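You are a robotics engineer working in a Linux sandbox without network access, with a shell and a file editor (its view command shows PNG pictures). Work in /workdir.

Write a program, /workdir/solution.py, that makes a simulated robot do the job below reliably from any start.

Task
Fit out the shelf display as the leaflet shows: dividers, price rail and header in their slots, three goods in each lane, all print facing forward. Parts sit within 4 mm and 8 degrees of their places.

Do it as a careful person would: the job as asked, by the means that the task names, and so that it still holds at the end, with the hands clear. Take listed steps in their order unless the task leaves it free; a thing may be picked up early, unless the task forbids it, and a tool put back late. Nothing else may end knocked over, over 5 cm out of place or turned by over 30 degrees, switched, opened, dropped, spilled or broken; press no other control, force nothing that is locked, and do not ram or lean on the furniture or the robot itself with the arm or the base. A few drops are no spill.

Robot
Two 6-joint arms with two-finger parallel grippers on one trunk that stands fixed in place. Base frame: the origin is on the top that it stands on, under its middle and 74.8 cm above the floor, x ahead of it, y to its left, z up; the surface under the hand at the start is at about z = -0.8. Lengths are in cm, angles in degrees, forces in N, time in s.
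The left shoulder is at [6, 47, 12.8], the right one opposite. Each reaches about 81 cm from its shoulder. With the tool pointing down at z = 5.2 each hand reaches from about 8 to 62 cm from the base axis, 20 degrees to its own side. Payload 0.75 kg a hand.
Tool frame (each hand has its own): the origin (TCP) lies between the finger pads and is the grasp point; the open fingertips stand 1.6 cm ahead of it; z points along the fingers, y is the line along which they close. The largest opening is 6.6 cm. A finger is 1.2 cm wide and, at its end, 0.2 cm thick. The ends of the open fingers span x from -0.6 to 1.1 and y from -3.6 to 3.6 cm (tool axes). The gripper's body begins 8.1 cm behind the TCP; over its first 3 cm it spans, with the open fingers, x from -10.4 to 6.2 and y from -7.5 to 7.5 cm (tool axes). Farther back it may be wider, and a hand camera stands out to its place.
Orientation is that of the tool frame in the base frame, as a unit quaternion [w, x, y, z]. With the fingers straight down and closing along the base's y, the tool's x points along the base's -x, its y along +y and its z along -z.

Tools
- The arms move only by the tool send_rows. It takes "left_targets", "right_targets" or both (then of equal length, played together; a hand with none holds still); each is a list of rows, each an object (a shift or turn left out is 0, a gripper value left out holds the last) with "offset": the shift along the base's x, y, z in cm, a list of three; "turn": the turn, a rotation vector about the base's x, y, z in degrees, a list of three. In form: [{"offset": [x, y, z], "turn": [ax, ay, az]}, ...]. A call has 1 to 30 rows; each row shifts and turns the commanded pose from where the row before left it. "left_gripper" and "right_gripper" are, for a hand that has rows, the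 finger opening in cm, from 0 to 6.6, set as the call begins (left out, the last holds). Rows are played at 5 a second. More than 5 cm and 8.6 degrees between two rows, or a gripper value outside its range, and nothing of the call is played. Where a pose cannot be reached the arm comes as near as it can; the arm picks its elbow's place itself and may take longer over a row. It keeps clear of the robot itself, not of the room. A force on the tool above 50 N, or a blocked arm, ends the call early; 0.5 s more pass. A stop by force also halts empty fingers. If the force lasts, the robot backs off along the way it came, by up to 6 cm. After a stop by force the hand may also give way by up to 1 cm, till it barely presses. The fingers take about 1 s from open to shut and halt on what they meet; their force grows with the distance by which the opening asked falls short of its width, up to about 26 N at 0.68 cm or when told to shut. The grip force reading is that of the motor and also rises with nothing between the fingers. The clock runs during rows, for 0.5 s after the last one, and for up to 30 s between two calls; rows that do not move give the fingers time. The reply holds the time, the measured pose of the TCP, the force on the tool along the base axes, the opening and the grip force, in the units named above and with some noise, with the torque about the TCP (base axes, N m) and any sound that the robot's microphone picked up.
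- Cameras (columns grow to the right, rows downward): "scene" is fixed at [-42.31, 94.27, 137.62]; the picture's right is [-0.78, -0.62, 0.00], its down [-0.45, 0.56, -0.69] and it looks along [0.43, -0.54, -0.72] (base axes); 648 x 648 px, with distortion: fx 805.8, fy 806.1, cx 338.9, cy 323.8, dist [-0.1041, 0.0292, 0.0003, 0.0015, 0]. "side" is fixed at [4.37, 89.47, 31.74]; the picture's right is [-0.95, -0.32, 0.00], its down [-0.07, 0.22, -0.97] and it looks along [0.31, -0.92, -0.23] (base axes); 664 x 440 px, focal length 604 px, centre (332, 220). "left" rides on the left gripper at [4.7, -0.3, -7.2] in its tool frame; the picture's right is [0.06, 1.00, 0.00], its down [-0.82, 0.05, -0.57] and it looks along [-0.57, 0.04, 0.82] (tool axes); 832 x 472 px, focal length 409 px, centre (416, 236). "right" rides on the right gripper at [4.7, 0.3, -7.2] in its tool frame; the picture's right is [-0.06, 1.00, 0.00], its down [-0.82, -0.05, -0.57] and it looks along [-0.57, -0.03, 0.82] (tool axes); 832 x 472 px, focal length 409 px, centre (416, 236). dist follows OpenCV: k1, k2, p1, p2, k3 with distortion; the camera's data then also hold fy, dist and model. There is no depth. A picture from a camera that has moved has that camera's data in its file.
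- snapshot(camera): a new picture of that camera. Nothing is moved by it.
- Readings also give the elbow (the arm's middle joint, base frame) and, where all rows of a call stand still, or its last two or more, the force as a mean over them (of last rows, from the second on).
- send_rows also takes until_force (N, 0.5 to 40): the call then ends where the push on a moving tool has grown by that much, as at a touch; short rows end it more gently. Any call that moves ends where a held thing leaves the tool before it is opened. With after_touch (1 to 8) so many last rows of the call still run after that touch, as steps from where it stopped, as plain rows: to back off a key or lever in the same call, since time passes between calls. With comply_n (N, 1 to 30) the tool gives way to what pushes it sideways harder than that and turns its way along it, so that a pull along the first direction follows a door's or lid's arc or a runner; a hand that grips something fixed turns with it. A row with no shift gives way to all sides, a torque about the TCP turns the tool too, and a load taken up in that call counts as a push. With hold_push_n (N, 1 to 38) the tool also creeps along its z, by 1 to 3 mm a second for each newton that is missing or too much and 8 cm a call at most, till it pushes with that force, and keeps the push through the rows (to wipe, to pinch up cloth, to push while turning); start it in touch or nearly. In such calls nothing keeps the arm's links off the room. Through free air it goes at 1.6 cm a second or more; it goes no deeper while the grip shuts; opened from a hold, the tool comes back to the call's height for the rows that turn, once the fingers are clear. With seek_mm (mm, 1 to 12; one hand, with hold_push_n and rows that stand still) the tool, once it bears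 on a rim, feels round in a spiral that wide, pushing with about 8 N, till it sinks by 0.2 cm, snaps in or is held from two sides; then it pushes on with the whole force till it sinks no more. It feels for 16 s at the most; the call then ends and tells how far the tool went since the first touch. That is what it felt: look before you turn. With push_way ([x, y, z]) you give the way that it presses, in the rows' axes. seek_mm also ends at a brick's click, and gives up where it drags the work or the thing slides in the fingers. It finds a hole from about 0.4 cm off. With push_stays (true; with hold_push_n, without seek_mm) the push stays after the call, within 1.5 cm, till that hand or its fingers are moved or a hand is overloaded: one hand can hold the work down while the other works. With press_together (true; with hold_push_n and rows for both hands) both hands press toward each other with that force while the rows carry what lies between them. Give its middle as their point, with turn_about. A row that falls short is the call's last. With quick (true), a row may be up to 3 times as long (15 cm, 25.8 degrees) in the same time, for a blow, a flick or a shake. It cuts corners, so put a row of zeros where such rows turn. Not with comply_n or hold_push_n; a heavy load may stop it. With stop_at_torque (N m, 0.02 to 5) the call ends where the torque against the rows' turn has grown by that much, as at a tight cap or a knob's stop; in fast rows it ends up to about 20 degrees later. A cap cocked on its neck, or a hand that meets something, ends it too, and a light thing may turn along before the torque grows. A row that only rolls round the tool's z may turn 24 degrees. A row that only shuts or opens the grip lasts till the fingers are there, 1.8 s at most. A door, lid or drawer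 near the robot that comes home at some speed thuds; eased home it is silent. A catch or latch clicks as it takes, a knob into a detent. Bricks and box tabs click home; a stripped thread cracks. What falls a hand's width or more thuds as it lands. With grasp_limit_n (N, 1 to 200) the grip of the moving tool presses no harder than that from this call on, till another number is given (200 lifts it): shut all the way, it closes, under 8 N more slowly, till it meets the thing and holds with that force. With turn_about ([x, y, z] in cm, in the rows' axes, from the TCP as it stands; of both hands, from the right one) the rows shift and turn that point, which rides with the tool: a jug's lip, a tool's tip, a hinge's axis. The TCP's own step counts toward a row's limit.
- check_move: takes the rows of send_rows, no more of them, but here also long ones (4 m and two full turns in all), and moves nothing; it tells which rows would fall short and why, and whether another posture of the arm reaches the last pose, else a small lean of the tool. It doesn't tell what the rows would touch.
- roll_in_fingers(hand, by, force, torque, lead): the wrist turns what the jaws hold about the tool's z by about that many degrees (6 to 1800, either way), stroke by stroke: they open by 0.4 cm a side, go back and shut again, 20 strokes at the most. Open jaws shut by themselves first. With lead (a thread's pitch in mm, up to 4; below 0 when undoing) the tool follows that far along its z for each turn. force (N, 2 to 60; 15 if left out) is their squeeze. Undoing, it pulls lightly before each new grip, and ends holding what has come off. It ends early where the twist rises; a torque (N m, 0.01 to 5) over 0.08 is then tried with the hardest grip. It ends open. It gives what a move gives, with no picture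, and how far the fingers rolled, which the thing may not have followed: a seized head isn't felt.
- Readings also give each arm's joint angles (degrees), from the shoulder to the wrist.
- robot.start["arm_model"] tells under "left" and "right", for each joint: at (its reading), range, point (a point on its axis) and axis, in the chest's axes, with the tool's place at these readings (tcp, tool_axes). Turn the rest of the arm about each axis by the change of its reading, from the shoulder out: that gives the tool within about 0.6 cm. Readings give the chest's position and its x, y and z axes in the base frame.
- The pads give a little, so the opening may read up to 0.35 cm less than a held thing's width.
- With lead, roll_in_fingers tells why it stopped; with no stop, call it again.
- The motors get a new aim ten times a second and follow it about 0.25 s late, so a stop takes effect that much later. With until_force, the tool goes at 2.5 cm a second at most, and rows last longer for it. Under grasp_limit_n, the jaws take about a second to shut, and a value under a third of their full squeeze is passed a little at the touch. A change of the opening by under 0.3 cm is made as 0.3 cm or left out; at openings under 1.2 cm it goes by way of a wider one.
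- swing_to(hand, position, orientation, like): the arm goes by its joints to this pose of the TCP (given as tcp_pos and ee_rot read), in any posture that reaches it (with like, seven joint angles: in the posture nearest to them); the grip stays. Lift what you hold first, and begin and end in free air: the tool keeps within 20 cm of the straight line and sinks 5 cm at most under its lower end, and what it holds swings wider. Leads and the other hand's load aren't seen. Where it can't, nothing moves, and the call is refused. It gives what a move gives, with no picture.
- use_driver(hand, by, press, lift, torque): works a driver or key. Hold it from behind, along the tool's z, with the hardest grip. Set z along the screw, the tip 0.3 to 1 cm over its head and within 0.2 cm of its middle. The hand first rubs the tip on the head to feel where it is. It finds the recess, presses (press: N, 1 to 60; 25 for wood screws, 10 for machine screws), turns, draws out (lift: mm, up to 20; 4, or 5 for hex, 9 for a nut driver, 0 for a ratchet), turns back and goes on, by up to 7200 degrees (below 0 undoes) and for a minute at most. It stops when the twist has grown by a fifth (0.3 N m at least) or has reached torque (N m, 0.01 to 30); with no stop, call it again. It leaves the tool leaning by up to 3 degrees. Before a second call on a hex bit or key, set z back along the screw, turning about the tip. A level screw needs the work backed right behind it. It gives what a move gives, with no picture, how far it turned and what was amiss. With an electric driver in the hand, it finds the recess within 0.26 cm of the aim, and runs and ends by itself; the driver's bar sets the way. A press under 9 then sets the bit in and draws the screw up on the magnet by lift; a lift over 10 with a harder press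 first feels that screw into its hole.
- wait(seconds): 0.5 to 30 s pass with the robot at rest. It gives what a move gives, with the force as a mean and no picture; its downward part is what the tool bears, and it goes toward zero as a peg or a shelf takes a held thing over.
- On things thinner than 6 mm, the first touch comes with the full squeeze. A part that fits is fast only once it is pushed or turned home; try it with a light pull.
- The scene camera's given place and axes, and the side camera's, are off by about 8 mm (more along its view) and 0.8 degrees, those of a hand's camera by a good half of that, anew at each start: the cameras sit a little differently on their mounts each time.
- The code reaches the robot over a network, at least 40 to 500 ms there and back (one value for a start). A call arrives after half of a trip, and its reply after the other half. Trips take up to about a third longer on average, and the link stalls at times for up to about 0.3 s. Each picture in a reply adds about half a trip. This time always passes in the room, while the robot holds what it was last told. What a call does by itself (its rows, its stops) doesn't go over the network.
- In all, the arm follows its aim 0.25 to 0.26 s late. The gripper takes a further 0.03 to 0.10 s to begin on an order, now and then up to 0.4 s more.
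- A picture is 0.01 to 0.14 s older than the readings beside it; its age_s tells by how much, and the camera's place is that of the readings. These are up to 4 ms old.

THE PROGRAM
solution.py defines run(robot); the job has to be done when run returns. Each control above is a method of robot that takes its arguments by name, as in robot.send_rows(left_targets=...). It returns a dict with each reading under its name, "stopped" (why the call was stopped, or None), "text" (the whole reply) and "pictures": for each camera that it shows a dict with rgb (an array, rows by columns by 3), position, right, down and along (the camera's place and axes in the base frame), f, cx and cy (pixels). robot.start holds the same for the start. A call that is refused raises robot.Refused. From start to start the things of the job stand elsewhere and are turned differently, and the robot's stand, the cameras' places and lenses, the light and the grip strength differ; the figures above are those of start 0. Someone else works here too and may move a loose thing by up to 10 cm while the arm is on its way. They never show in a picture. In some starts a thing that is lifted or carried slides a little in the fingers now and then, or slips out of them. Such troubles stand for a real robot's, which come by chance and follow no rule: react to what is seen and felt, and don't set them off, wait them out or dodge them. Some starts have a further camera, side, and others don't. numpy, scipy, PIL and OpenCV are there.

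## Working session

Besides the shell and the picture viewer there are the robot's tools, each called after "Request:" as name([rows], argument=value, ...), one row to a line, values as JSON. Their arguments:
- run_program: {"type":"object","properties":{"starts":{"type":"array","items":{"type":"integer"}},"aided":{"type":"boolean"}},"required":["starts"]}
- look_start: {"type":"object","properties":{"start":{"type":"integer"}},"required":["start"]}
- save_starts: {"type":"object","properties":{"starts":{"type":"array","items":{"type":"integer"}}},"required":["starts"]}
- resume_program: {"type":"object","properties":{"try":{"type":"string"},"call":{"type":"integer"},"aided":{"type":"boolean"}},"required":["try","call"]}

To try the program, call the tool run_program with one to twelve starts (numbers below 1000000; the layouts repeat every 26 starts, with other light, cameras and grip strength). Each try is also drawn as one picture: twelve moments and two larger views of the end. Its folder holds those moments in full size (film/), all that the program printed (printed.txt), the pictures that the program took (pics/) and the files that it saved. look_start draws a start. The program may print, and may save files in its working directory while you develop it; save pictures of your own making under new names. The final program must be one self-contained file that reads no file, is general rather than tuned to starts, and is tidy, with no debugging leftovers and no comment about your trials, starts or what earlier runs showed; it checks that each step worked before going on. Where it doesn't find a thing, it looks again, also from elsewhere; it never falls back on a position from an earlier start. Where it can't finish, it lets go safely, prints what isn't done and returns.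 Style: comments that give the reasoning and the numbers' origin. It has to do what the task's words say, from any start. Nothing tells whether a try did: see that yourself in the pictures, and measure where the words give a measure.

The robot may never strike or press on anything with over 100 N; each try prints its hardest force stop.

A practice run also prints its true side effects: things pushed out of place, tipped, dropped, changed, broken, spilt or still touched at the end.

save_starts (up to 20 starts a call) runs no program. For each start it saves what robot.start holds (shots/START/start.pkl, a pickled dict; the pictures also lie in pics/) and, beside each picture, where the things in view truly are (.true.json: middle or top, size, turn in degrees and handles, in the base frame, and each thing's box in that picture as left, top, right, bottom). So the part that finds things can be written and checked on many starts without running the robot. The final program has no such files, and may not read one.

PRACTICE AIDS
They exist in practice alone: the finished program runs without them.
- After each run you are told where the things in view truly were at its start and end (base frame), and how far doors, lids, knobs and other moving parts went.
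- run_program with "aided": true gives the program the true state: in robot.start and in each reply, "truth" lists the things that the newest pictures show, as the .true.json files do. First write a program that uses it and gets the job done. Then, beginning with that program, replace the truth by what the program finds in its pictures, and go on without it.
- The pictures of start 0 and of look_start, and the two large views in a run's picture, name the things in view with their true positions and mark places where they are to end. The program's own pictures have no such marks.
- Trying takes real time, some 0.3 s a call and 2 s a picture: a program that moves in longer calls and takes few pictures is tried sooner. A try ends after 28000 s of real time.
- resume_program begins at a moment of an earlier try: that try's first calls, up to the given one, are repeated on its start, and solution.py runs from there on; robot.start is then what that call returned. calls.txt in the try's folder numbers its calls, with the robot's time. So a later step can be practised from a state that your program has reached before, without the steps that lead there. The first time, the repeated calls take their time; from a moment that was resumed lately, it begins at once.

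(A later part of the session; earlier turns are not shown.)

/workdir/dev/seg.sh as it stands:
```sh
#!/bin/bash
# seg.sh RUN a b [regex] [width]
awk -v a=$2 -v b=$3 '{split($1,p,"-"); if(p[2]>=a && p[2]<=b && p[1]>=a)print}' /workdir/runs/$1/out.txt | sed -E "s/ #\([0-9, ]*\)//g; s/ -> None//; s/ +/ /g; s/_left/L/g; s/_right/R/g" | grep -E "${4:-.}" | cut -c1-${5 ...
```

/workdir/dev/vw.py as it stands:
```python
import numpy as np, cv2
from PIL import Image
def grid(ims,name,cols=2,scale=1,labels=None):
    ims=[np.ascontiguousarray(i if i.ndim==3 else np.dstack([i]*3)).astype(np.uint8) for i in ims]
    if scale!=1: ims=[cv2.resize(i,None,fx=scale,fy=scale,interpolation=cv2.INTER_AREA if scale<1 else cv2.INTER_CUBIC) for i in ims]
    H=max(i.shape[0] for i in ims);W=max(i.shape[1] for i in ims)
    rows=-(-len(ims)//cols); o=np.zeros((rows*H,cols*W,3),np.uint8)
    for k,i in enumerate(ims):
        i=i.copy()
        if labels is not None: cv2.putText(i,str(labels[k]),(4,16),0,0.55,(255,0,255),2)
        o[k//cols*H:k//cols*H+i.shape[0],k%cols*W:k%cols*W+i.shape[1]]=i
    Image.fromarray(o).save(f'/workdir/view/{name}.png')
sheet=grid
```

```bash
cd /workdir/dev; cat src/k_work.py; ./seg.sh 034_start69 285 440 . 200
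```

```text
# ---------------------------------------------------------------------------
# Handling the parts.
# ---------------------------------------------------------------------------

# Grip forces in N. The box is a light carton, so it gets less than the 7 N that dent soft things. Can and bottle
# are firm and heavier, and would swivel in so light a grip. The panels are solid and get all that the fingers have.
SQUEEZE = {BOX: 6, CAN: 18, BOTTLE: 18, **dict.fromkeys(PANELS, 200)}
# Where to try a panel's tabs, across and along the slots, in steps as wide as their bevelled tips forgive.
PROBES = ((0, 0), (0, 0), (0.2, 0), (-0.2, 0), (0, 0.25), (0, -0.25), (0.4, 0), (-0.4, 0),
          *itertools.product((0.2, -0.2), (0.25, -0.25)), (0, 0.5), (0, -0.5))


class Worker:
    def __init__(self, scene, mover):
        self.scene, self.mover = scene, mover

    def overhead(self, arm, tool):
        """The tool pose straight above `tool` that is higher than the goods, or the highest that the arm can have."""
        scene, tools = self.scene, shift(z=np.arange(22.0)) @ tool
        joints = np.nan_to_num(arm.joints_for(tools))
        rooms = arm.room(joints, scene.obstacles(arm.load), arm.gap)
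        possible = np.cumprod((joint_room(joints) > 0) & (rooms > min(rooms[0], 1) - 0.4)).sum()
        centres, radii = hand_balls(tools, arm.gap, arm.load_balls)
        clear = np.minimum((centres[..., Z] - radii).min(-1) - origin(scene.bench)[Z] - BOTTLE.height * scene.scale,
                           room_among(scene.parts(arm.load), centres, radii))
        return tools[min(max(possible - 1, 0), (clear < MARGIN).sum())]

    def come_over(self, arm, tool):
        top = self.overhead(arm, tool)
        self.mover.make_room(arm, blend(tool, top, [0, 0.5, 1]))
        self.mover.go(arm, arm.joints_for(top))

    def rise(self, arm):
        """Lift the hand straight up, slowly as long as it is among other things."""
        start, top = arm.tool, self.overhead(arm, arm.tool)
        if stride(start, top) > 5:
            arm.glide(shift(z=4) @ start, 0.6, free=False)
        if stride(start, top) > 0:
            arm.glide(top, 1.5, free=False)

    def close_on(self, thing, grip):
        arm, before = grip.arm, grip.arm.gap
        arm.grip(0, grasp_limit_n=SQUEEZE[thing.kind])
        if not arm.grips(grip.width):
            arm.grip(before)
            raise Setback(f"the fingers found no hold on a {thing.kind.name}")
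        arm.load, arm.hold = thing, squared(inverse(arm.tool) @ thing.pose, grip.grasp)
        arm.grip_used, arm.tipped = grip, 0.0

    def recover(self):
        """After a setback, feel what the hands still hold and lift them clear."""
        arms = self.scene.arms
        arms[0].link.call("wait", seconds=1.5)  # fingers that have lost their load shut within this time
        for arm in arms:
            if arm.load is not None and not arm.grips(arm.grip_used.width):
                self.scene.lose(arm.load)
                arm.load = None
        for arm in arms:
            with suppress(Setback):
                self.rise(arm)

    def last_look(self, arm, thing):
        """Check from just before the thing that it is still there; this also cancels the arm's own error."""
        view, screens, known = self.mover.snap(arm), self.scene.screens(thing), thing.pose
        if view.sees(thing.outline(known), screens).mean() > 0.2:
            if thing.fit([view], MEASURED, screens) < 0.9 * thing.least_agreement or apart(thing.pose, known) > 0.9:
                thing.pose = known
                raise Setback(f"a {thing.kind.name} has moved")

    def take(self, thing, grip):
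        """Come down over the thing, look at it once more from 3.5 cm above its top, and grip it."""
        arm, tool = grip.arm, thing.pose @ grip.grasp
        # The fingers open so far that they have as much room to the thing as to its neighbours.
        gaps = np.minimum(grip.width + np.array([1.7, 1.25, 0.8]), WIDEST)
        rooms = arm.room(arm.joints_for(np.array([tool] * 3)), self.scene.obstacles(thing), gaps)
        arm.grip(gaps[np.minimum(rooms, (gaps - grip.width) / 2).argmax()])
        self.come_over(arm, tool)
        height = thing.outline(thing.pose)[:, Z].max() + 3.5 - origin(tool)[Z]
        if origin(arm.tool)[Z] > origin(tool)[Z] + height + 1:
            arm.glide(shift(z=height) @ tool, 1.5)
        self.last_look(arm, thing)
        thing.home, tool = thing.pose, thing.pose @ grip.grasp
        way = np.eye(3)[Z] - tool[Z, Y] * tool[:3, Y]  # along the pads, as steeply as can be
        arm.settle(shift(*way / way[Z] * min(height - 1, origin(arm.tool)[Z] - origin(tool)[Z])) @ tool, within=0.2)
        arm.settle(tool)
        self.close_on(thing, grip)

    def pick(self, thing, grip):
        self.take(thing, grip)
        self.rise(grip.arm)
        if thing.fallen:  # taken off its middle, it may swing down
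            self.check_hold(grip.arm)

    def nudge(self, good, grip, goal):
        """Shift a good that stands nearly right. Over so short a way, the arm's own errors cancel."""
        change = goal @ inverse(good.pose)
        self.take(good, grip)
        self.land(grip.arm, change @ good.home)

    def release(self, arm, pose):
        """Open only a little, as the goods in a lane stand about 5 mm apart."""
        gap = arm.grip_used.width + (1.3 if arm.load.kind in PANELS else 0.7)
        arm.load.pose, arm.load = pose, None
        arm.grip(gap)

    def hand_over(self, thing, plan):
        giver, taker = plan.first.arm, plan.second.arm
        tool = plan.station @ inverse(giver.hold)
        self.mover.make_room(giver, tool[None])
        self.mover.go(giver, giver.joints_for(tool))
        self.check_hold(giver)
        self.mover.go(taker, taker.joints_for(thing.pose @ plan.second.grasp @ shift(z=-BACK_OFF)))
        self.last_look(taker, thing)
        taker.grip(2.0)
        taker.settle(thing.pose @ plan.second.grasp)
        self.close_on(thing, plan.second)
        self.release(giver, thing.pose)
        giver.glide(giver.tool @ shift(z=-BACK_OFF), 0.8, free=False)

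    def watch(self, arm, points, tools):
        """Have the other hand look at the arm's load, from where it won't be in the way of these tool poses."""
        thing, other = arm.load, self.scene.other(arm)
        keep_off = [solid.grown(1) for tool in tools for solid in arm.solids(arm.joints_for(tool))]
        front = heading(thing.pose) + 180
        for spread in (50 if thing.kind in GOODS else 180, 180):
            if views := self.mover.look(other, points, (17, 36), elevation=(15, 60), subject=thing, keep_off=keep_off,
                                        azimuth=(front - spread, front + spread)):
                return views
        return []

    def measure_hold(self, arm, views):
        """Find how the load sits in the hand. It can slide and swivel between the pads, but do little else."""
        thing, hold = arm.load, squared(arm.hold, arm.grip_used.grasp)
        pads, slides, flat = inverse(hold) @ shift(*PAD), np.array([0, -1.3, 1.3]), thing.kind in PANELS
        tilt = 0.1 if flat else 0.4  # a sheet lies truer between the pads than a good does
        sunk, free = (likely_steps([0.6, 0.06, 0.6, tilt, swivel, 0.4], pads) for swivel in (0.5, 6))
        sunk[:3, Y] *= 0.15 if flat else 1
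        # Mostly a load just sinks a little, so anything else has to fit clearly better. The hand's own camera,
        # which looks along the load, can't tell that alone.
        guesses = [(sunk, shift(z=slides)), (free, shift(y=slides) if flat else shift(z=slides)),
                   (free, pads @ turn(Y, np.arange(-84, 85, 12)) @ inverse(pads))]
        needed = thing.least_agreement
        for spread, starts in guesses if len(views) > 1 else guesses[:1]:
            thing.pose = arm.tool @ hold
            edges = thing.locate(views, spread, self.scene.screens(thing), starts).edges
            if edges > needed:
                arm.hold, needed = inverse(arm.tool) @ thing.pose, edges + 0.08
        thing.pose = arm.tool @ arm.hold

    def check_hold(self, arm):
        self.measure_hold(arm, [self.mover.snap(arm)] + self.watch(arm, arm.load.outline(arm.load.pose), []))

    def bring(self, arm, goal, entry):
        """Carry the load to `entry`, above its goal, and measure its hold. Gives the arms that see it."""
        thing, tool = arm.load, goal @ inverse(arm.hold)

        def insist_on_hold():  # or else the hand may no longer fit where it was to go
            if stride(tool, goal @ inverse(arm.hold)) > 3:
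                raise Setback(f"the {thing.kind.name} has swivelled in the fingers")

        self.come_over(arm, shift(z=origin(goal)[Z] - origin(entry)[Z]) @ entry @ inverse(arm.hold))
        if thing.kind in GOODS and arm.tipped > 18:  # its weight may have swung it out over what stands below
            self.check_hold(arm)
            insist_on_hold()
        arm.glide(entry @ inverse(arm.hold), 1.5)
        points = np.vstack([thing.outline(thing.pose), thing.outline(goal)])
        views = self.watch(arm, points, [tool, self.overhead(arm, tool)]) + [self.mover.snap(arm)]
        self.measure_hold(arm, views)
        insist_on_hold()
        return [view.arm for view in views]

    def put(self, arm, pose, within=0.12):
        arm.settle(pose @ inverse(arm.hold), origin(arm.hold), within)

    def roomiest(self, good, goal):
        """The pose near `goal` at which the good keeps farthest from its neighbours, as they really stand."""
        x, y = grid(*[np.linspace(-0.6, 0.6, 13)] * 2)
        skin = place(shift(x, y, 0.5) @ goal, good.kind.shape.edges[::3, :3] * good.scale)
        # Brushing past another good does no harm, while landing on the rim of a panel stops it.
        cramp = sum(np.exp(-solid.distance(skin).min(-1) / 0.25) * (4 if solid.half.min() < 1 else 1)
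                    for solid in self.scene.screens(good) if solid.distance(origin(goal)) < 6)
        return (shift(x, y) @ goal)[np.argmin(cramp + 0.3 * (x**2 + y**2))]

    def set_down(self, arm, goal):
        """Stand the load at `goal`. It comes down where there is most room and moves over only at the last."""
        scene, good = self.scene, arm.load
        spot, ahead = self.roomiest(good, goal), -2.0 * scene.display[:2, X] * (apart(goal, scene.display) < 10)
        # Until its hold has been measured, it keeps ahead of the row behind it, or above a row on either side.
        entry = shift(*ahead, 7.5) @ spot
        if room_among(scene.parts(good), good.outline(entry), 0) < 0.3:
            ahead, entry = 0 * ahead, shift(z=good.kind.height * good.scale + 1) @ spot
        self.bring(arm, goal, entry)
        self.put(arm, shift(*0.2 * ahead, 5.8) @ spot, 0.2)  # just over the dividers
        self.put(arm, shift(z=3.5) @ spot)  # just over the price rail
        self.put(arm, shift(z=0.8) @ spot, 0.5)
        self.land(arm, goal)

    def land(self, arm, goal):
        """Aim while the good still hangs free, then go a little past the touch, so that it is not dropped."""
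        self.put(arm, shift(z=0.4) @ goal)
        self.lower(arm, goal, -0.15)
        self.release(arm, goal)
        self.rise(arm)

    def let_down(self, arm):
        """The last resort for a load that has no place to go: lower it onto what lies below, and let go there."""
        tools, solids = shift(z=-np.arange(0, 45, 0.25)) @ arm.tool, self.scene.around(arm)
        joints = np.nan_to_num(arm.joints_for(tools))
        rooms = np.minimum(arm.room(joints, solids, arm.gap), room_among(solids, arm.load.outline(tools @ arm.hold), 0))
        arm.glide(tools[np.argmin((rooms > 0.2) & (joint_room(joints) > 0))], 0.6, free=False)
        self.release(arm, arm.load.pose)
        self.rise(arm)

    def insert(self, arm, goal):
        """Feel for the slots with a panel's tabs and press it home."""
        panel = arm.load
        tab = -panel.kind.bottom * panel.scale
        # It comes down a little aside: a divider ends 1 mm before the back bar, and the others pass the dividers' ends.
        aside = self.scene.display[:3, X] * (1 if panel.kind is HEADER else -1)
        beside = shift(*0.6 * aside) @ goal @ shift(0.6 * (panel.kind is DIVIDER))
        watchers = self.bring(arm, goal, beside @ shift(z=tab + 1.7))
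        # The cameras may misjudge its height by half a tab. Beside the slots the tabs are sure to land on top,
        # so the heights that are seen and felt there are the ones to count from.
        self.put(arm, beside @ shift(z=tab + 0.6), 0.2)
        self.lower(arm, beside, tab - 0.55)
        self.measure_again(arm, watchers)
        goal, landed = goal @ shift(z=difference(goal, panel.pose)[Z] - tab), origin(arm.tool)[Z]
        for spot in goal @ shift(*np.transpose(PROBES)):
            arm.glide(shift(z=max(tab + 1 - difference(goal, panel.pose)[Z], 0)) @ arm.tool, 0.5, free=False)
            self.put(arm, shift(*0.45 * aside) @ spot @ shift(z=tab + 0.6), 0.2)
            self.put(arm, spot @ shift(z=tab + 0.35), 0.08)
            self.lower(arm, spot, tab - 0.75)
            if difference(goal, panel.pose)[Z] > tab - 0.3:
                self.measure_again(arm, watchers)
            elif self.press_home(arm, spot, watchers) and origin(arm.tool)[Z] < landed - tab / 2:
                arm.glide(arm.tool, free=False)
                self.release(arm, panel.pose)
                self.rise(arm)
                return
        raise Setback(f"the tabs of the {panel.kind.name} miss their slots")

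    def lower(self, arm, pose, height):
        """Aim the load at this height over `pose`. The arm presses with some 15 N for each cm that it falls short."""
        arm.glide(pose @ shift(z=height) @ inverse(arm.hold), 0.2, free=False)

    def measure_again(self, arm, watchers):
        self.measure_hold(arm, [self.mover.snap(each) for each in watchers])

    def press_home(self, arm, goal, watchers):
        """Press the panel down until the cameras see it seated; tells whether its tabs are well in."""
        panel = arm.load
        for press in (0.5, 0.8):  # a harder press would only slide it in the fingers
            self.lower(arm, goal, -press)
            self.measure_again(arm, watchers)
            standing_out = (panel.outline(panel.pose) - panel.outline(goal))[:, Z].max()
            if standing_out < 0.25:
                break
        return standing_out < 0.6
 288-289 close_on price rail<28.77 -10.94 20.73 h-10.0 l17.5> [right,<0.00 -0.35 2.33 h0.0 l180.0>,0.288,0.000] 
 289-290 release left <28.77 -10.94 20.73 h-10.0 l17.5> 
 291-291 choose price rail <24.80 -10.45 1.25 h-13.2 l0.0> -> price rail<28.77 -10.94 20.73 h-10.0 l17.5> 
 291-291 first_grips price rail<28.77 -10.94 20.73 h-10.0 l17.5> -> [[[right,<0.00 -0.37 2.36 h-90.0 l179.9>,0.288,0.000]],[0.]] 
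 291-291 grips price rail<28.77 -10.94 20.73 h-10.0 l17.5> <24.80 -10.45 1.25 h-13.2 l0.0> -> [[684],#(684,)] 
 291-291 cheapest price rail<28.77 -10.94 20.73 h-10.0 l17.5> <24.80 -10.45 1.25 h-13.2 l0.0> -> [2.939,[right,<0.00 -0.37 2.36 h-90.0 l179.9>,0.288,0.000],None,None] 
< truncated lines 267-336 >
...16 2.11 h-13.4 l0.4> 
 339-339 locate price rail<24.91 -10.17 2.19 h-13.3 l0.4> [338L,339R] [35] -> [0.570,0.034,0.000,True] <24.93 -10.26 2.16 h-13.4 l0.3> 
 339-339 locate price rail<24.91 -10.17 2.19 h-13.3 l0.4> [338L,339R] [35] -> [0.567,0.038,0.000,True] <24.96 -10.15 2.15 h-13.4 l0.4> 
 339-339 measure_hold right [338L,339R] 
 337-339 measure_again right [left,right] 
 340-341 put right <24.30 -10.59 2.70 h-13.2 l0.0> 0.200 
 341-342 put right <24.74 -10.69 2.45 h-13.2 l0.0> 0.080 
 342-343 lower right <24.74 -10.69 1.05 h-13.2 l0.0> 0.308 
 343-344 lower right <24.74 -10.69 1.05 h-13.2 l0.0> -0.500 
 344-345 snap left -> 345L 
 345-346 snap right -> 346R 
 346-346 locate price rail<24.70 -10.83 1.04 h-13.3 l0.1> [345L,346R] [35] -> [0.622,0.041,0.000,True] <24.71 -10.82 1.06 h-13.3 l0.1> 
 346-346 locate price rail<24.70 -10.83 1.04 h-13.3 l0.1> [345L,346R] [35] -> [0.632,0.045,-0.000,True] <24.72 -10.74 1.08 h-13.3 l0.0> 
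 346-346 locate price rail<24.70 -10.83 1.04 h-13.3 l0.1> [345L,346R] [35] -> [0.883,-0.003,0.000,True] <24.51 -11.47 1.98 h-13.2 l35.0> 
 346-346 measure_hold right [345L,346R] 
 344-346 measure_again right [left,right] 
 346-348 lower right <24.74 -10.69 1.05 h-13.2 l0.0> -0.800 -> !! Setback('the right arm stopped: stopped in row 21 (right hand): the force on the tool passed its limit at 50 N (the readings are from 
 343-348 press_home right <24.74 -10.69 1.05 h-13.2 l0.0> [left,right] -> !! Setback('the right arm stopped: stopped in row 21 (right hand): the force on the tool passed its limit at 50 N (the reading
 291-348 insert right <24.80 -10.45 1.25 h-13.2 l0.0> -> !! Setback('the right arm stopped: stopped in row 21 (right hand): the force on the tool passed its limit at 50 N (the readings are from after 
 291-348 convey price rail<28.77 -10.94 20.73 h-10.0 l17.5> <24.80 -10.45 1.25 h-13.2 l0.0> -> !! Setback('the right arm stopped: stopped in row 21 (right hand): the force on the tool passed its limit
 291-348 advance [price rail,-8.096,0,0,0] -> !! Setback('the right arm stopped: stopped in row 21 (right hand): the force on the tool passed its limit at 50 N (the readings are from after the stop); 
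 349-349 rise left 
 349-351 rise right 
 348-351 recover 
 351-351 choose price rail <24.80 -10.45 1.25 h-13.2 l0.0> -> price rail<24.80 -10.93 20.35 h-13.1 l17.4> 
 351-351 first_grips price rail<24.80 -10.93 20.35 h-13.1 l17.4> -> [[[right,<0.04 -0.20 1.68 h-90.0 l144.1>,0.288,0.000]],[0.]] 
 351-351 grips price rail<24.80 -10.93 20.35 h-13.1 l17.4> <24.80 -10.45 1.25 h-13.2 l0.0> -> [[684],#(684,)] 
 351-351 cheapest price rail<24.80 -10.93 20.35 h-13.1 l17.4> <24.80 -10.45 1.25 h-13.2 l0.0> -> [inf,[right,<0.04 -0.20 1.68 h-90.0 l144.1>,0.288,0.000],None,None] 
 351-351 plan price rail<24.80 -10.93 20.35 h-13.1 l17.4> <24.80 -10.45 1.25 h-13.2 l0.0> -> [inf,[right,<0.04 -0.20 1.68 h-90.0 l144.1>,0.288,0.000],None,None] 
 351-351 first_grips price rail<24.80 -10.93 20.35 h-13.1 l17.4> -> [[[right,<0.04 -0.20 1.68 h-90.0 l144.1>,0.288,0.000]],[0.]] 
 351-351 grips price rail<24.80 -10.93 20.35 h-13.1 l17.4> <45.85 14.36 1.22 h-13.4 l0.2> -> [[684],#(684,)] 
 351-351 cheapest price rail<24.80 -10.93 20.35 h-13.1 l17.4> <45.85 14.36 1.22 h-13.4 l0.2> -> [12.941,[right,<0.04 -0.20 1.68 h-90.0 l144.1>,0.288,0.000],<36.62 -1.38 18.85 h-10.2 l9.7>,[left,<0.00 
 351-351 plan price rail<24.80 -10.93 20.35 h-13.1 l17.4> <45.85 14.36 1.22 h-13.4 l0.2> -> [12.941,[right,<0.04 -0.20 1.68 h-90.0 l144.1>,0.288,0.000],<36.62 -1.38 18.85 h-10.2 l9.7>,[left,<0.00 7.11
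 353-354 snap right -> 354R 
 354-356 look left [17,36] -> [356L] 
 354-356 watch right [] -> [356L] 
 356-356 locate price rail<36.41 -1.46 18.78 h-10.0 l9.2> [354R,356L] [35] -> [0.162,-0.216,-0.597,False] <36.40 -1.47 18.77 h-9.9 l9.3> 
 356-356 locate price rail<36.41 -1.46 18.78 h-10.0 l9.2> [354R,356L] [35] -> [0.187,0.077,-0.327,False] <36.68 -0.11 19.33 h-10.0 l18.0> 
 356-356 locate price rail<36.41 -1.46 18.78 h-10.0 l9.2> [354R,356L] [35] -> [0.748,0.635,0.000,True] <36.50 -1.14 18.30 h-10.2 l33.4> 
 356-356 measure_hold right [354R,356L] (0.5s)
 353-356 check_hold right (0.6s)
 358-359 snap left -> 359L 
 359-359 fit price rail<36.50 -1.14 18.30 h-10.2 l33.4> [359L] [35] -> 0.606 <36.45 -1.02 18.37 h-10.1 l33.4> 
 358-359 last_look left price rail<36.50 -1.14 18.30 h-10.2 l33.4> 
 364-365 close_on price rail<36.45 -1.02 18.37 h-10.1 l33.4> [left,<0.00 7.11 1.82 h90.0 l130.0>,0.288,1.210] 
 365-366 release right <36.45 -1.02 18.37 h-10.1 l33.4> 
 351-367 hand_over price rail<24.80 -10.93 20.35 h-13.1 l17.4> [12.941,[right,<0.04 -0.20 1.68 h-90.0 l144.1>,0.288,0.000],<36.62 -1.38 18.85 h-10.2 l9.7>,[left,<0.00 7.11 1.82 h90.0 l130.0>,0.288,1.2
 351-367 convey price rail<24.80 -10.93 20.35 h-13.1 l17.4> <45.85 14.36 1.22 h-13.4 l0.2> (0.8s)
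 351-367 put_away price rail<24.80 -10.93 20.35 h-13.1 l17.4> (0.8s)
 351-367 advance [price rail,-8.096,0,0,0] (0.8s)
 367-367 choose price rail <24.80 -10.45 1.25 h-13.2 l0.0> -> price rail<36.45 -1.02 18.37 h-10.1 l33.4> 
 367-367 first_grips price rail<36.45 -1.02 18.37 h-10.1 l33.4> -> [[[left,<0.00 7.25 1.83 h90.0 l130.1>,0.288,1.210]],[0.]] 
 367-367 grips price rail<36.45 -1.02 18.37 h-10.1 l33.4> <24.80 -10.45 1.25 h-13.2 l0.0> -> [[684],#(684,)] 
 367-367 cheapest price rail<36.45 -1.02 18.37 h-10.1 l33.4> <24.80 -10.45 1.25 h-13.2 l0.0> -> [11.569,[left,<0.00 7.25 1.83 h90.0 l130.1>,0.288,1.210],<27.75 -13.39 25.01 h-11.5 l12.9>,[right,<0.00 
 367-367 plan price rail<36.45 -1.02 18.37 h-10.1 l33.4> <24.80 -10.45 1.25 h-13.2 l0.0> -> [11.569,[left,<0.00 7.25 1.83 h90.0 l130.1>,0.288,1.210],<27.75 -13.39 25.01 h-11.5 l12.9>,[right,<0.00 -0.3
 367-367 first_grips price rail<36.45 -1.02 18.37 h-10.1 l33.4> -> [[[left,<0.00 7.25 1.83 h90.0 l130.1>,0.288,1.210]],[0.]] 
 367-367 grips price rail<36.45 -1.02 18.37 h-10.1 l33.4> <24.80 -10.45 1.25 h-13.2 l0.0> -> [[684],#(684,)] 
 367-367 cheapest price rail<36.45 -1.02 18.37 h-10.1 l33.4> <24.80 -10.45 1.25 h-13.2 l0.0> -> [11.559,[left,<0.00 7.25 1.83 h90.0 l130.1>,0.288,1.210],<29.16 -9.64 22.86 h-12.8 l15.1>,[right,<0.00 -
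 367-367 plan price rail<36.45 -1.02 18.37 h-10.1 l33.4> <24.80 -10.45 1.25 h-13.2 l0.0> -> [11.559,[left,<0.00 7.25 1.83 h90.0 l130.1>,0.288,1.210],<29.16 -9.64 22.86 h-12.8 l15.1>,[right,<0.00 -0.35
 367-369 park right 
 370-371 snap left -> 371L 
 371-374 look right [17,36] -> [374R] 
 371-374 watch left [] -> [374R] 
 374-374 locate price rail<29.12 -9.78 22.86 h-12.7 l15.0> [371L,374R] [35] -> [0.790,0.535,0.000,True] <29.14 -9.53 22.65 h-12.5 l15.2> 
 374-374 locate price rail<29.12 -9.78 22.86 h-12.7 l15.0> [371L,374R] [35] -> [0.798,0.535,0.000,True] <29.16 -9.47 22.65 h-12.7 l15.2> 
 374-374 locate price rail<29.12 -9.78 22.86 h-12.7 l15.0> [371L,374R] [35] -> [0.797,0.542,0.000,True] <29.15 -9.44 22.63 h-12.7 l15.0> 
 374-374 measure_hold left [371L,374R] 
 370-374 check_hold left (0.5s)
 376-377 snap right -> 377R 
 377-377 fit price rail<29.14 -9.53 22.65 h-12.5 l15.2> [377R] [35] -> 0.815 <29.20 -9.51 22.66 h-12.7 l15.2> 
 376-377 last_look right price rail<29.14 -9.53 22.65 h-12.5 l15.2> 
 383-384 close_on price rail<29.20 -9.51 22.66 h-12.7 l15.2> [right,<0.00 -0.35 2.33 h0.0 l180.0>,0.288,0.000] 
 384-385 release left <29.20 -9.51 22.66 h-12.7 l15.2> 
 367-386 hand_over price rail<36.45 -1.02 18.37 h-10.1 l33.4> [11.559,[left,<0.00 7.25 1.83 h90.0 l130.1>,0.288,1.210],<29.16 -9.64 22.86 h-12.8 l15.1>,[right,<0.00 -0.35 2.33 h0.0 l180.0>,0.288,0.000
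 367-386 convey price rail<36.45 -1.02 18.37 h-10.1 l33.4> <24.80 -10.45 1.25 h-13.2 l0.0> (0.7s)
 367-386 advance [price rail,-8.096,0,0,0] (0.8s)
 386-386 choose price rail <24.80 -10.45 1.25 h-13.2 l0.0> -> price rail<29.20 -9.51 22.66 h-12.7 l15.2> 
 386-386 first_grips price rail<29.20 -9.51 22.66 h-12.7 l15.2> -> [[[right,<-0.00 -0.33 2.35 h-90.0 l179.9>,0.288,0.000]],[0.]] 
 386-386 grips price rail<29.20 -9.51 22.66 h-12.7 l15.2> <24.80 -10.45 1.25 h-13.2 l0.0> -> [[684],#(684,)] 
 386-386 cheapest price rail<29.20 -9.51 22.66 h-12.7 l15.2> <24.80 -10.45 1.25 h-13.2 l0.0> -> [7.404,[right,<-0.00 -0.33 2.35 h-90.0 l179.9>,0.288,0.000],None,None] 
 386-386 plan price rail<29.20 -9.51 22.66 h-12.7 l15.2> <24.80 -10.45 1.25 h-13.2 l0.0> -> [7.404,[right,<-0.00 -0.33 2.35 h-90.0 l179.9>,0.288,0.000],None,None] 
 386-386 first_grips price rail<29.20 -9.51 22.66 h-12.7 l15.2> -> [[[right,<-0.00 -0.33 2.35 h-90.0 l179.9>,0.288,0.000]],[0.]] 
 386-386 grips price rail<29.20 -9.51 22.66 h-12.7 l15.2> <24.80 -10.45 1.25 h-13.2 l0.0> -> [[684],#(684,)] 
 386-386 cheapest price rail<29.20 -9.51 22.66 h-12.7 l15.2> <24.80 -10.45 1.25 h-13.2 l0.0> -> [7.404,[right,<-0.00 -0.33 2.35 h-90.0 l179.9>,0.288,0.000],None,None] 
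 386-386 plan price rail<29.20 -9.51 22.66 h-12.7 l15.2> <24.80 -10.45 1.25 h-13.2 l0.0> -> [7.404,[right,<-0.00 -0.33 2.35 h-90.0 l179.9>,0.288,0.000],None,None] 
 386-387 come_over right <24.14 -10.63 3.61 h-103.2 l179.9> 
 388-391 look left [17,36] -> [391L] 
 388-391 watch right [<24.72 -10.77 3.61 h-103.2 l179.9>,<24.72 -10.77 19.61 h-103.2 l179.9>] -> [391L] 
 391-392 snap right -> 392R 
 392-392 locate price rail<24.14 -10.19 3.86 h-12.8 l0.2> [391L,392R] [35] -> [0.623,0.260,-0.000,True] <24.10 -10.34 3.75 h-12.7 l0.1> 
 392-392 locate price rail<24.14 -10.19 3.86 h-12.8 l0.2> [391L,392R] [35] -> [0.643,0.255,-0.000,True] <24.07 -10.46 3.76 h-12.8 l0.3> 
 392-392 locate price rail<24.14 -10.19 3.86 h-12.8 l0.2> [391L,392R] [35] -> [0.641,0.247,0.000,True] <24.07 -10.48 3.73 h-12.8 l0.1> 
 392-392 measure_hold right [391L,392R] 
 386-392 bring right <24.80 -10.45 1.25 h-13.2 l0.0> <24.21 -10.31 4.01 h-13.2 l0.0> -> [left,right] (0.6s)
 392-393 put right <24.21 -10.31 2.91 h-13.2 l0.0> 0.200 
 393-394 lower right <24.21 -10.31 1.25 h-13.2 l0.0> 0.508 
 394-395 snap left -> 395L 
 395-396 snap right -> 396R 
 396-396 locate price rail<24.26 -10.28 2.16 h-13.5 l0.5> [395L,396R] [35] -> [0.635,-0.107,0.000,True] <24.25 -10.36 2.05 h-13.4 l0.5> 
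 396-396 locate price rail<24.26 -10.28 2.16 h-13.5 l0.5> [395L,396R] [35] -> [0.649,-0.107,0.000,True] <24.23 -10.42 2.02 h-13.5 l0.6> 
 396-396 locate price rail<24.26 -10.28 2.16 h-13.5 l0.5> [395L,396R] [35] -> [0.609,0.038,0.000,True] <24.07 -10.91 2.93 h-13.5 l32.9> 
 396-396 measure_hold right [395L,396R] 
 394-396 measure_again right [left,right] 
 397-399 put right <24.36 -10.35 2.65 h-13.2 l0.0> 0.200 
 399-401 put right <24.80 -10.45 2.40 h-13.2 l0.0> 0.080 
 401-402 lower right <24.80 -10.45 1.00 h-13.2 l0.0> 0.308 
 402-403 snap left -> 403L 
 403-404 snap right -> 404R 
 404-404 locate price rail<24.84 -10.31 2.05 h-13.3 l0.4> [403L,404R] [35] -> [0.602,0.126,0.000,True] <24.85 -10.33 2.10 h-13.4 l0.3> 
 404-404 locate price rail<24.84 -10.31 2.05 h-13.3 l0.4> [403L,404R] [35] -> [0.607,0.126,-0.000,True] <24.84 -10.36 2.10 h-13.3 l0.3> 
 404-404 locate price rail<24.84 -10.31 2.05 h-13.3 l0.4> [403L,404R] [35] -> [0.611,0.129,-0.000,True] <24.83 -10.41 2.11 h-13.3 l0.2> 
 404-404 measure_hold right [403L,404R] 
 402-404 measure_again right [left,right] 
 405-406 put right <24.36 -10.35 2.65 h-13.2 l0.0> 0.200 
 406-408 put right <24.80 -10.45 2.40 h-13.2 l0.0> 0.080 
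 408-409 lower right <24.80 -10.45 1.00 h-13.2 l0.0> 0.308 
 409-410 snap left -> 410L 
 410-411 snap right -> 411R 
 411-411 locate price rail<24.80 -10.29 2.07 h-13.3 l0.3> [410L,411R] [35] -> [0.630,0.146,-0.000,True] <24.80 -10.34 2.14 h-13.2 l0.3> 
 411-411 locate price rail<24.80 -10.29 2.07 h-13.3 l0.3> [410L,411R] [35] -> [0.635,0.143,0.000,True] <24.78 -10.44 2.12 h-13.4 l0.2> 
 411-411 locate price rail<24.80 -10.29 2.07 h-13.3 l0.3> [410L,411R] [35] -> [0.634,0.141,0.000,True] <24.79 -10.42 2.12 h-13.3 l0.2> 
 411-411 measure_hold right [410L,411R] 
 409-411 measure_again right [left,right] 
 412-413 put right <24.55 -10.39 2.65 h-13.2 l0.0> 0.200 
 413-415 put right <24.99 -10.49 2.40 h-13.2 l0.0> 0.080 
 415-416 lower right <24.99 -10.49 1.00 h-13.2 l0.0> 0.308 
 416-417 snap left -> 417L 
 417-418 snap right -> 418R 
 418-418 locate price rail<24.95 -10.42 2.14 h-13.3 l0.5> [417L,418R] [35] -> [0.592,0.065,0.000,True] <24.96 -10.44 2.10 h-13.3 l0.3> 
 418-418 locate price rail<24.95 -10.42 2.14 h-13.3 l0.5> [417L,418R] [35] -> [0.597,0.078,-0.000,True] <24.96 -10.47 2.09 h-13.2 l0.1> 
 418-418 locate price rail<24.95 -10.42 2.14 h-13.3 l0.5> [417L,418R] [35] -> [0.580,0.094,-0.000,True] <24.93 -10.55 2.11 h-13.4 l0.6> 
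 418-418 measure_hold right [417L,418R] 
 416-418 measure_again right [left,right] 
 419-420 put right <24.16 -10.30 2.65 h-13.2 l0.0> 0.200 
 420-421 put right <24.60 -10.40 2.40 h-13.2 l0.0> 0.080 
 421-422 lower right <24.60 -10.40 1.00 h-13.2 l0.0> 0.308 
 422-423 snap left -> 423L 
 423-424 snap right -> 424R 
 424-424 locate price rail<24.63 -10.32 2.09 h-13.2 l0.5> [423L,424R] [35] -> [0.612,0.014,0.000,True] <24.64 -10.33 2.08 h-13.2 l0.5> 
 424-424 locate price rail<24.63 -10.32 2.09 h-13.2 l0.5> [423L,424R] [35] -> [0.605,0.013,0.000,True] <24.63 -10.34 2.06 h-13.2 l0.5> 
 424-424 locate price rail<24.63 -10.32 2.09 h-13.2 l0.5> [423L,424R] [35] -> [0.634,0.032,0.000,True] <24.43 -10.95 2.99 h-13.1 l33.6> 
 424-424 measure_hold right [423L,424R] 
 422-424 measure_again right [left,right] 
 425-426 put right <24.42 -10.10 2.65 h-13.2 l0.0> 0.200 
 426-428 put right <24.85 -10.20 2.40 h-13.2 l0.0> 0.080 
 428-429 lower right <24.85 -10.20 1.00 h-13.2 l0.0> 0.308 
 429-430 snap left -> 430L 
 430-431 snap right -> 431R 
 431-431 locate price rail<24.84 -10.07 2.07 h-13.2 l0.4> [430L,431R] [35] -> [0.653,0.077,0.000,True] <24.85 -10.08 2.08 h-13.2 l0.4> 
 431-431 locate price rail<24.84 -10.07 2.07 h-13.2 l0.4> [430L,431R] [35] -> [0.640,0.087,0.000,True] <24.86 -10.09 2.10 h-13.1 l0.1> 
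 431-431 locate price rail<24.84 -10.07 2.07 h-13.2 l0.4> [430L,431R] [35] -> [0.638,0.085,-0.000,True] <24.85 -10.10 2.08 h-13.1 l0.3> 
 431-431 measure_hold right [430L,431R] 
 429-431 measure_again right [left,right] 
 432-433 put right <24.30 -10.59 2.65 h-13.2 l0.0> 0.200 
 433-436 put right <24.74 -10.69 2.40 h-13.2 l0.0> 0.080 
 436-437 lower right <24.74 -10.69 1.00 h-13.2 l0.0> 0.308 
 437-438 lower right <24.74 -10.69 1.00 h-13.2 l0.0> -0.500 
 438-439 snap left -> 439L 
 439-440 snap right -> 440R 
 440-440 locate price rail<24.72 -10.76 1.02 h-13.3 l0.2> [439L,440R] [35] -> [0.654,-0.052,0.000,True] <24.70 -10.76 1.08 h-13.3 l0.2> 
 440-440 locate price rail<24.72 -10.76 1.02 h-13.3 l0.2> [439L,440R] [35] -> [0.657,-0.058,0.000,True] <24.71 -10.83 1.02 h-13.4 l0.3> 
 440-440 locate price rail<24.72 -10.76 1.02 h-13.3 l0.2> [439L,440R] [35] -> [0.642,-0.052,0.000,True] <24.71 -10.81 1.07 h-13.3 l0.4> 
 440-440 measure_hold right [439L,440R] 
 438-440 measure_again right [left,right] 
 437-440 press_home right <24.74 -10.69 1.00 h-13.2 l0.0> [left,right] -> True 
```

```bash
cd /workdir/dev; cat th.py; python3 th.py 034_start69 right price 330 356
```

```text
"""th.py RUN side kind a b: hand, force and the truth of the nearest such thing, per call (display frame of calibrated)"""
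from rp import *
R=Run(sys.argv[1]); side=sys.argv[2]; a,b=map(int,sys.argv[4:6]); j=R.job(a); S=j.scene; A=[x for x in S.arms if x.side==side][0]; D=inverse(S.display)
for n in range(a,b+1):
    name,args,r=R.log[n]; A.link.reading=R.reading(n); s=''
    if name=='send_rows' and side+'_targets' in args: s=f"{show(D@A.tool)} F{np.round(A.read('force'))} g{A.gap}"
    T=R.truth(n,sys.argv[3])
    if T and name=='snapshot':
        t=min(T,key=lambda t:norm(origin(A.tool)-t['centre'])); s+=f"   truth {place(D,[t['centre']])[0]} yaw {wrap(t['yaw']+90-heading(S.display),90):.1f} tilt {t['tilt']} rel {(t['centre']-origin(A.tool))@S.display[:3,:3]} ft {t['foot_top_z']}"
    if s: print(n,s)
330 <-7.97 0.18 3.28 h-96.1 l178.8> F[-2. -4. 14.] g0.17
333 <-8.00 0.18 4.09 h-74.0 l178.9> F[-0. -0. -0.] g0.17
334 <-8.26 0.42 3.73 h-112.1 l179.3> F[-1. -3.  1.] g0.17
335 <-7.98 0.48 3.56 h-65.4 l178.8> F[-1.  0.  1.] g0.17
336 <-7.73 0.40 3.57 h-81.5 l178.9> F[-0.  0.  1.] g0.17
337 <-7.75 0.44 3.29 h-116.3 l178.7> F[-1. -4. 16.] g0.17
340 <-7.78 0.37 4.18 h-102.4 l179.0> F[-1.  0. -1.] g0.17
341 <-8.29 -0.16 3.84 h-96.1 l179.2> F[ 3.  4. -0.] g0.17
342 <-7.88 -0.15 3.61 h-71.9 l179.1> F[-2. -2.  1.] g0.17
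343 <-7.80 -0.25 2.60 h-89.2 l179.1> F[-1. -1.  2.] g0.17
344 <-7.79 -0.26 2.23 h-88.0 l179.1> F[-1. -5. 15.] g0.17
347 <-7.73 -0.45 2.42 h-88.2 l169.3> F[ 2.  1. 12.] g0.17
348 <-7.75 0.06 4.28 h-90.9 l161.4> F[ 0.  1. -0.] g0.17
350 <-7.68 -0.12 8.63 h-91.0 l161.8> F[-0.  0.  0.] g0.17
351 <-7.65 -0.16 20.77 h-93.3 l161.5> F[ 1.  0. -1.] g0.17
353 <1.50 10.93 19.16 h-86.2 l134.9> F[-3. -3. -1.] g0.17
```

```bash
cd /workdir/dev; cat t47.py; cat rp.py | head -70; ./seg.sh 034_start69 1050 1165 'put|lower|press|insert|bring' 150 | head -60
```

```text
"""errors of the panels' measured holds, and number of probes"""
from rp import *
rows=[]
for d in sorted(glob.glob(f'/workdir/runs/{sys.argv[1]}_*')):
    if not os.path.exists(d+'/log.pkl'): continue
    R=Run(os.path.basename(d)); out=open(d+'/out.txt').read()
    if not R.cks or len(R.job(9999).done)<4: continue
    G=frame(R); S=R.j.scene; L=out.split('\n')
    for a,b,res in re.findall(r'^ *(\d+)-(\d+) +insert .*-> (.*)',out,re.M):
        a,b=int(a),int(b); m=re.search(rf'^ *{a}-(\d+) +bring (\w+) (<.*?>)',out,re.M); n=int(m[1]); goal=parse(m[3])
        loc=re.findall(rf'^ *{n}-{n} +locate ([a-z ]+)(<.*?>) \[(.*?)\] .*\] (<.*?>)',out,re.M)
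        if not loc: continue
        kind=[k for k in PANELS if k.name==loc[0][0]][0]; mid=[[0,0,(kind.bottom+kind.height)/2*S.scale]]
        pre,post=(place(parse(loc[0][k]),mid)[0] for k in (1,3))
        T=[t for k in (n,n-1) for t in R.truth(k,kind.name) if norm(pre-t['centre'])<3]
        if not T: continue
        c=place(G,[T[0]['centre']])[0]; ax=goal[:3,:3]
        probes=len([1 for x in re.findall(r'^ *(\d+)-\d+ +put .* 0.080',out,re.M) if a<=int(x)<b])
        v=R.view(int(loc[0][2].split('_')[0])); sight=unit(origin(v.pose)-c)@ax
        rows.append((d[14:],a,kind.name[:3],m[2][0],probes,(pre-c)@ax*10,(post-c)@ax*10,wrap(heading(parse(loc[0][3]))-T[0]['yaw']-90-heading(G),180),np.abs(sight)))
pickle.dump(rows,open('t47.pkl','wb'))
for k in ('div','pri','hea'):
    r=[x for x in rows if x[2]==k]; print(k,len(r),'probes',np.bincount([x[4] for x in r]))
    for i,w in ((5,'pre '),(6,'post')):
        E=np.array([x[i] for x in r]); print(w,'mean',E.mean(0),'rms',np.sqrt((E**2).mean(0)),'p90',np.quantile(abs(E),.9,axis=0),'max',abs(E).max(0))
for x in rows:
    if x[4]>2 or abs(x[6]).max()>3.5 or abs(x[5]).max()>4.5: print(*x[:5],x[5].round(1),x[6].round(1),round(x[7],1),x[8].round(2))
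"""Replay helpers: rebuild views and truth of a finished run."""
import sys,pickle,glob,re,os
sys.path.insert(0,'/workdir/dev')
import sol
from sol import *
from devtools import *
from vw import sheet
class Run:
    def __init__(s,run):
        s.dir=f'/workdir/runs/{run}'; s.log={n:(name,a,r) for n,name,a,r in pickle.load(open(s.dir+'/log.pkl','rb'))}
        s.cks=sorted(int(re.findall(r'ck(\d+)',f)[0]) for f in glob.glob(s.dir+'/ck*.pkl'))
    def job(s,n):
        s.j=restore(f'{s.dir}/ck{max([c for c in s.cks if c<=n] or s.cks[:1])}.pkl'); return s.j
    def reading(s,n):
        while 'left_tcp_pos' not in s.log[n][2]: n-=1
        return s.log[n][2]
    def view(s,n):
        side=s.log[n][1]['camera']; sc=s.j.scene; arm=[a for a in sc.arms if a.side==side][0]; arm.link.reading=s.reading(n)
        f=f'{s.dir}/own/{n:03d}_{side}.png'; rgb=np.ascontiguousarray(cv2.imread(f)[...,::-1]); PATHS[finger(rgb)]=f
        P=arm.read_tool@arm.given_mount
        return View(arm,dict(rgb=rgb,position=origin(P),right=P[:3,0],down=P[:3,1],along=P[:3,2]),arm.gap,sc.other(arm).solids())
    def truth(s,n,kind=None):
        return [t for t in s.log[n][2].get('truth') or [] if kind is None or NAMES.get(t['name'])==kind]
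def overlay(v,things,screens=(),crop=False,z=2,reach=.3):
    im=cv2.resize(np.clip(v.rgb*1.2,0,255).astype(np.uint8),None,fx=z,fy=z); allp=[]
    P=lambda q:tuple(((q+.5)*z-.5).round().astype(int).tolist())
    for t in things:
        pts=place(t.pose,t.kind.shape.outline(origin(inverse(t.pose)@v.pose)/t.scale)[0]*t.scale); pts=v.project(pts[v.sees(pts,screens)]); allp+=list(pts)
        for q in pts: cv2.circle(im,P(q),2,(0,255,255),-1)
    if crop:
        if allp: lo=np.maximum(np.min(allp,0)-35,0).astype(int)*z; hi=(np.max(allp,0)+35).astype(int)*z; im=im[lo[1]:hi[1],lo[0]:hi[0]]
        f=min(1,400/max(im.shape)); im=cv2.resize(im,None,fx=f,fy=f,interpolation=cv2.INTER_AREA)
    return im
def frame(R):
    """truth -> calibrated frame, from what is seated at the end"""
    j=R.job(9999); S=j.scene; P=[];Q=[];W=[]
    for st in STEPS:
        if st not in j.done: continue
        g=j.goal(st); c=place(g,[[0,0,(st[0].bottom+st[0].height)/2*S.scale]])[0]
        for n in sorted(R.log,reverse=True):
            T=[t for t in R.truth(n,st[0].name) if norm(c-t['centre'])<2.2 and t['tilt']<2]
            if T: break
        if T: P.append(c);Q.append(T[0]['centre']);W.append([1,1,1] if st[0] in (DIVIDER,RAIL) else [0,0,1])
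    P=np.array(P);Q=np.array(Q); C=shift(*P.mean(0))
    f=lambda x:C@motion(x)@inverse(C)
    return f(least_squares(lambda x:np.r_[((place(f(x),Q)-P)*W).ravel(),x[3:]*.02],np.zeros(6),loss='cauchy',f_scale=.1).x)
def parse(s):
    x,y,z,h,l=map(float,re.findall(r'-?[\d.]+',s)); return shift(x,y,z)@turn(Z,h)
1052-1060 bring right <40.33 -14.09 3.17 h-13.2 l0.0> <40.92 -14.23 7.76 h-13.2 l0.0> -> [left,right] (2.1s)
1060-1061 put right <40.92 -14.23 6.66 h-13.2 l0.0> 0.200 
1061-1062 lower right <40.92 -14.23 3.17 h-13.2 l0.0> 2.334 
1065-1066 put right <40.77 -14.19 6.73 h-13.2 l0.0> 0.200 
1066-1072 put right <40.33 -14.09 6.48 h-13.2 l0.0> 0.080 
1072-1073 lower right <40.33 -14.09 3.24 h-13.2 l0.0> 2.134 
1076-1078 put right <40.77 -14.19 6.73 h-13.2 l0.0> 0.200 
1078-1081 put right <40.33 -14.09 6.48 h-13.2 l0.0> 0.080 
1081-1082 lower right <40.33 -14.09 3.24 h-13.2 l0.0> 2.134 
1085-1086 put right <40.96 -14.24 6.73 h-13.2 l0.0> 0.200 
1086-1088 put right <40.53 -14.14 6.48 h-13.2 l0.0> 0.080 
1088-1089 lower right <40.53 -14.14 3.24 h-13.2 l0.0> 2.134 
1092-1093 put right <40.58 -14.15 6.73 h-13.2 l0.0> 0.200 
1093-1094 put right <40.14 -14.05 6.48 h-13.2 l0.0> 0.080 
1094-1095 lower right <40.14 -14.05 3.24 h-13.2 l0.0> 2.134 
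1098-1099 put right <40.83 -13.95 6.73 h-13.2 l0.0> 0.200 
1099-1101 put right <40.39 -13.85 6.48 h-13.2 l0.0> 0.080 
1101-1102 lower right <40.39 -13.85 3.24 h-13.2 l0.0> 2.134 
1105-1106 put right <40.71 -14.44 6.73 h-13.2 l0.0> 0.200 
1106-1108 put right <40.27 -14.34 6.48 h-13.2 l0.0> 0.080 
1108-1109 lower right <40.27 -14.34 3.24 h-13.2 l0.0> 2.134 
1112-1113 put right <41.16 -14.29 6.73 h-13.2 l0.0> 0.200 
1113-1114 put right <40.72 -14.18 6.48 h-13.2 l0.0> 0.080 
1114-1115 lower right <40.72 -14.18 3.24 h-13.2 l0.0> 2.134 
1118-1119 put right <40.38 -14.10 6.73 h-13.2 l0.0> 0.200 
1119-1121 put right <39.94 -14.00 6.48 h-13.2 l0.0> 0.080 
1121-1122 lower right <39.94 -14.00 3.24 h-13.2 l0.0> 2.134 
1125-1126 put right <41.02 -14.00 6.73 h-13.2 l0.0> 0.200 
1126-1127 put right <40.58 -13.89 6.48 h-13.2 l0.0> 0.080 
1127-1128 lower right <40.58 -13.89 3.24 h-13.2 l0.0> 2.134 
1131-1132 put right <40.91 -14.48 6.73 h-13.2 l0.0> 0.200 
1132-1136 put right <40.47 -14.38 6.48 h-13.2 l0.0> 0.080 
1136-1137 lower right <40.47 -14.38 3.24 h-13.2 l0.0> 2.134 
1140-1141 put right <40.63 -13.91 6.73 h-13.2 l0.0> 0.200 
1141-1143 put right <40.19 -13.80 6.48 h-13.2 l0.0> 0.080 
1143-1144 lower right <40.19 -13.80 3.24 h-13.2 l0.0> 2.134 
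1144-1145 lower right <40.19 -13.80 3.24 h-13.2 l0.0> -0.500 
1144-1147 press_home right <40.19 -13.80 3.24 h-13.2 l0.0> [left,right] -> True (0.8s)
1052-1150 insert right <40.33 -14.09 3.17 h-13.2 l0.0> (12.8s)
```

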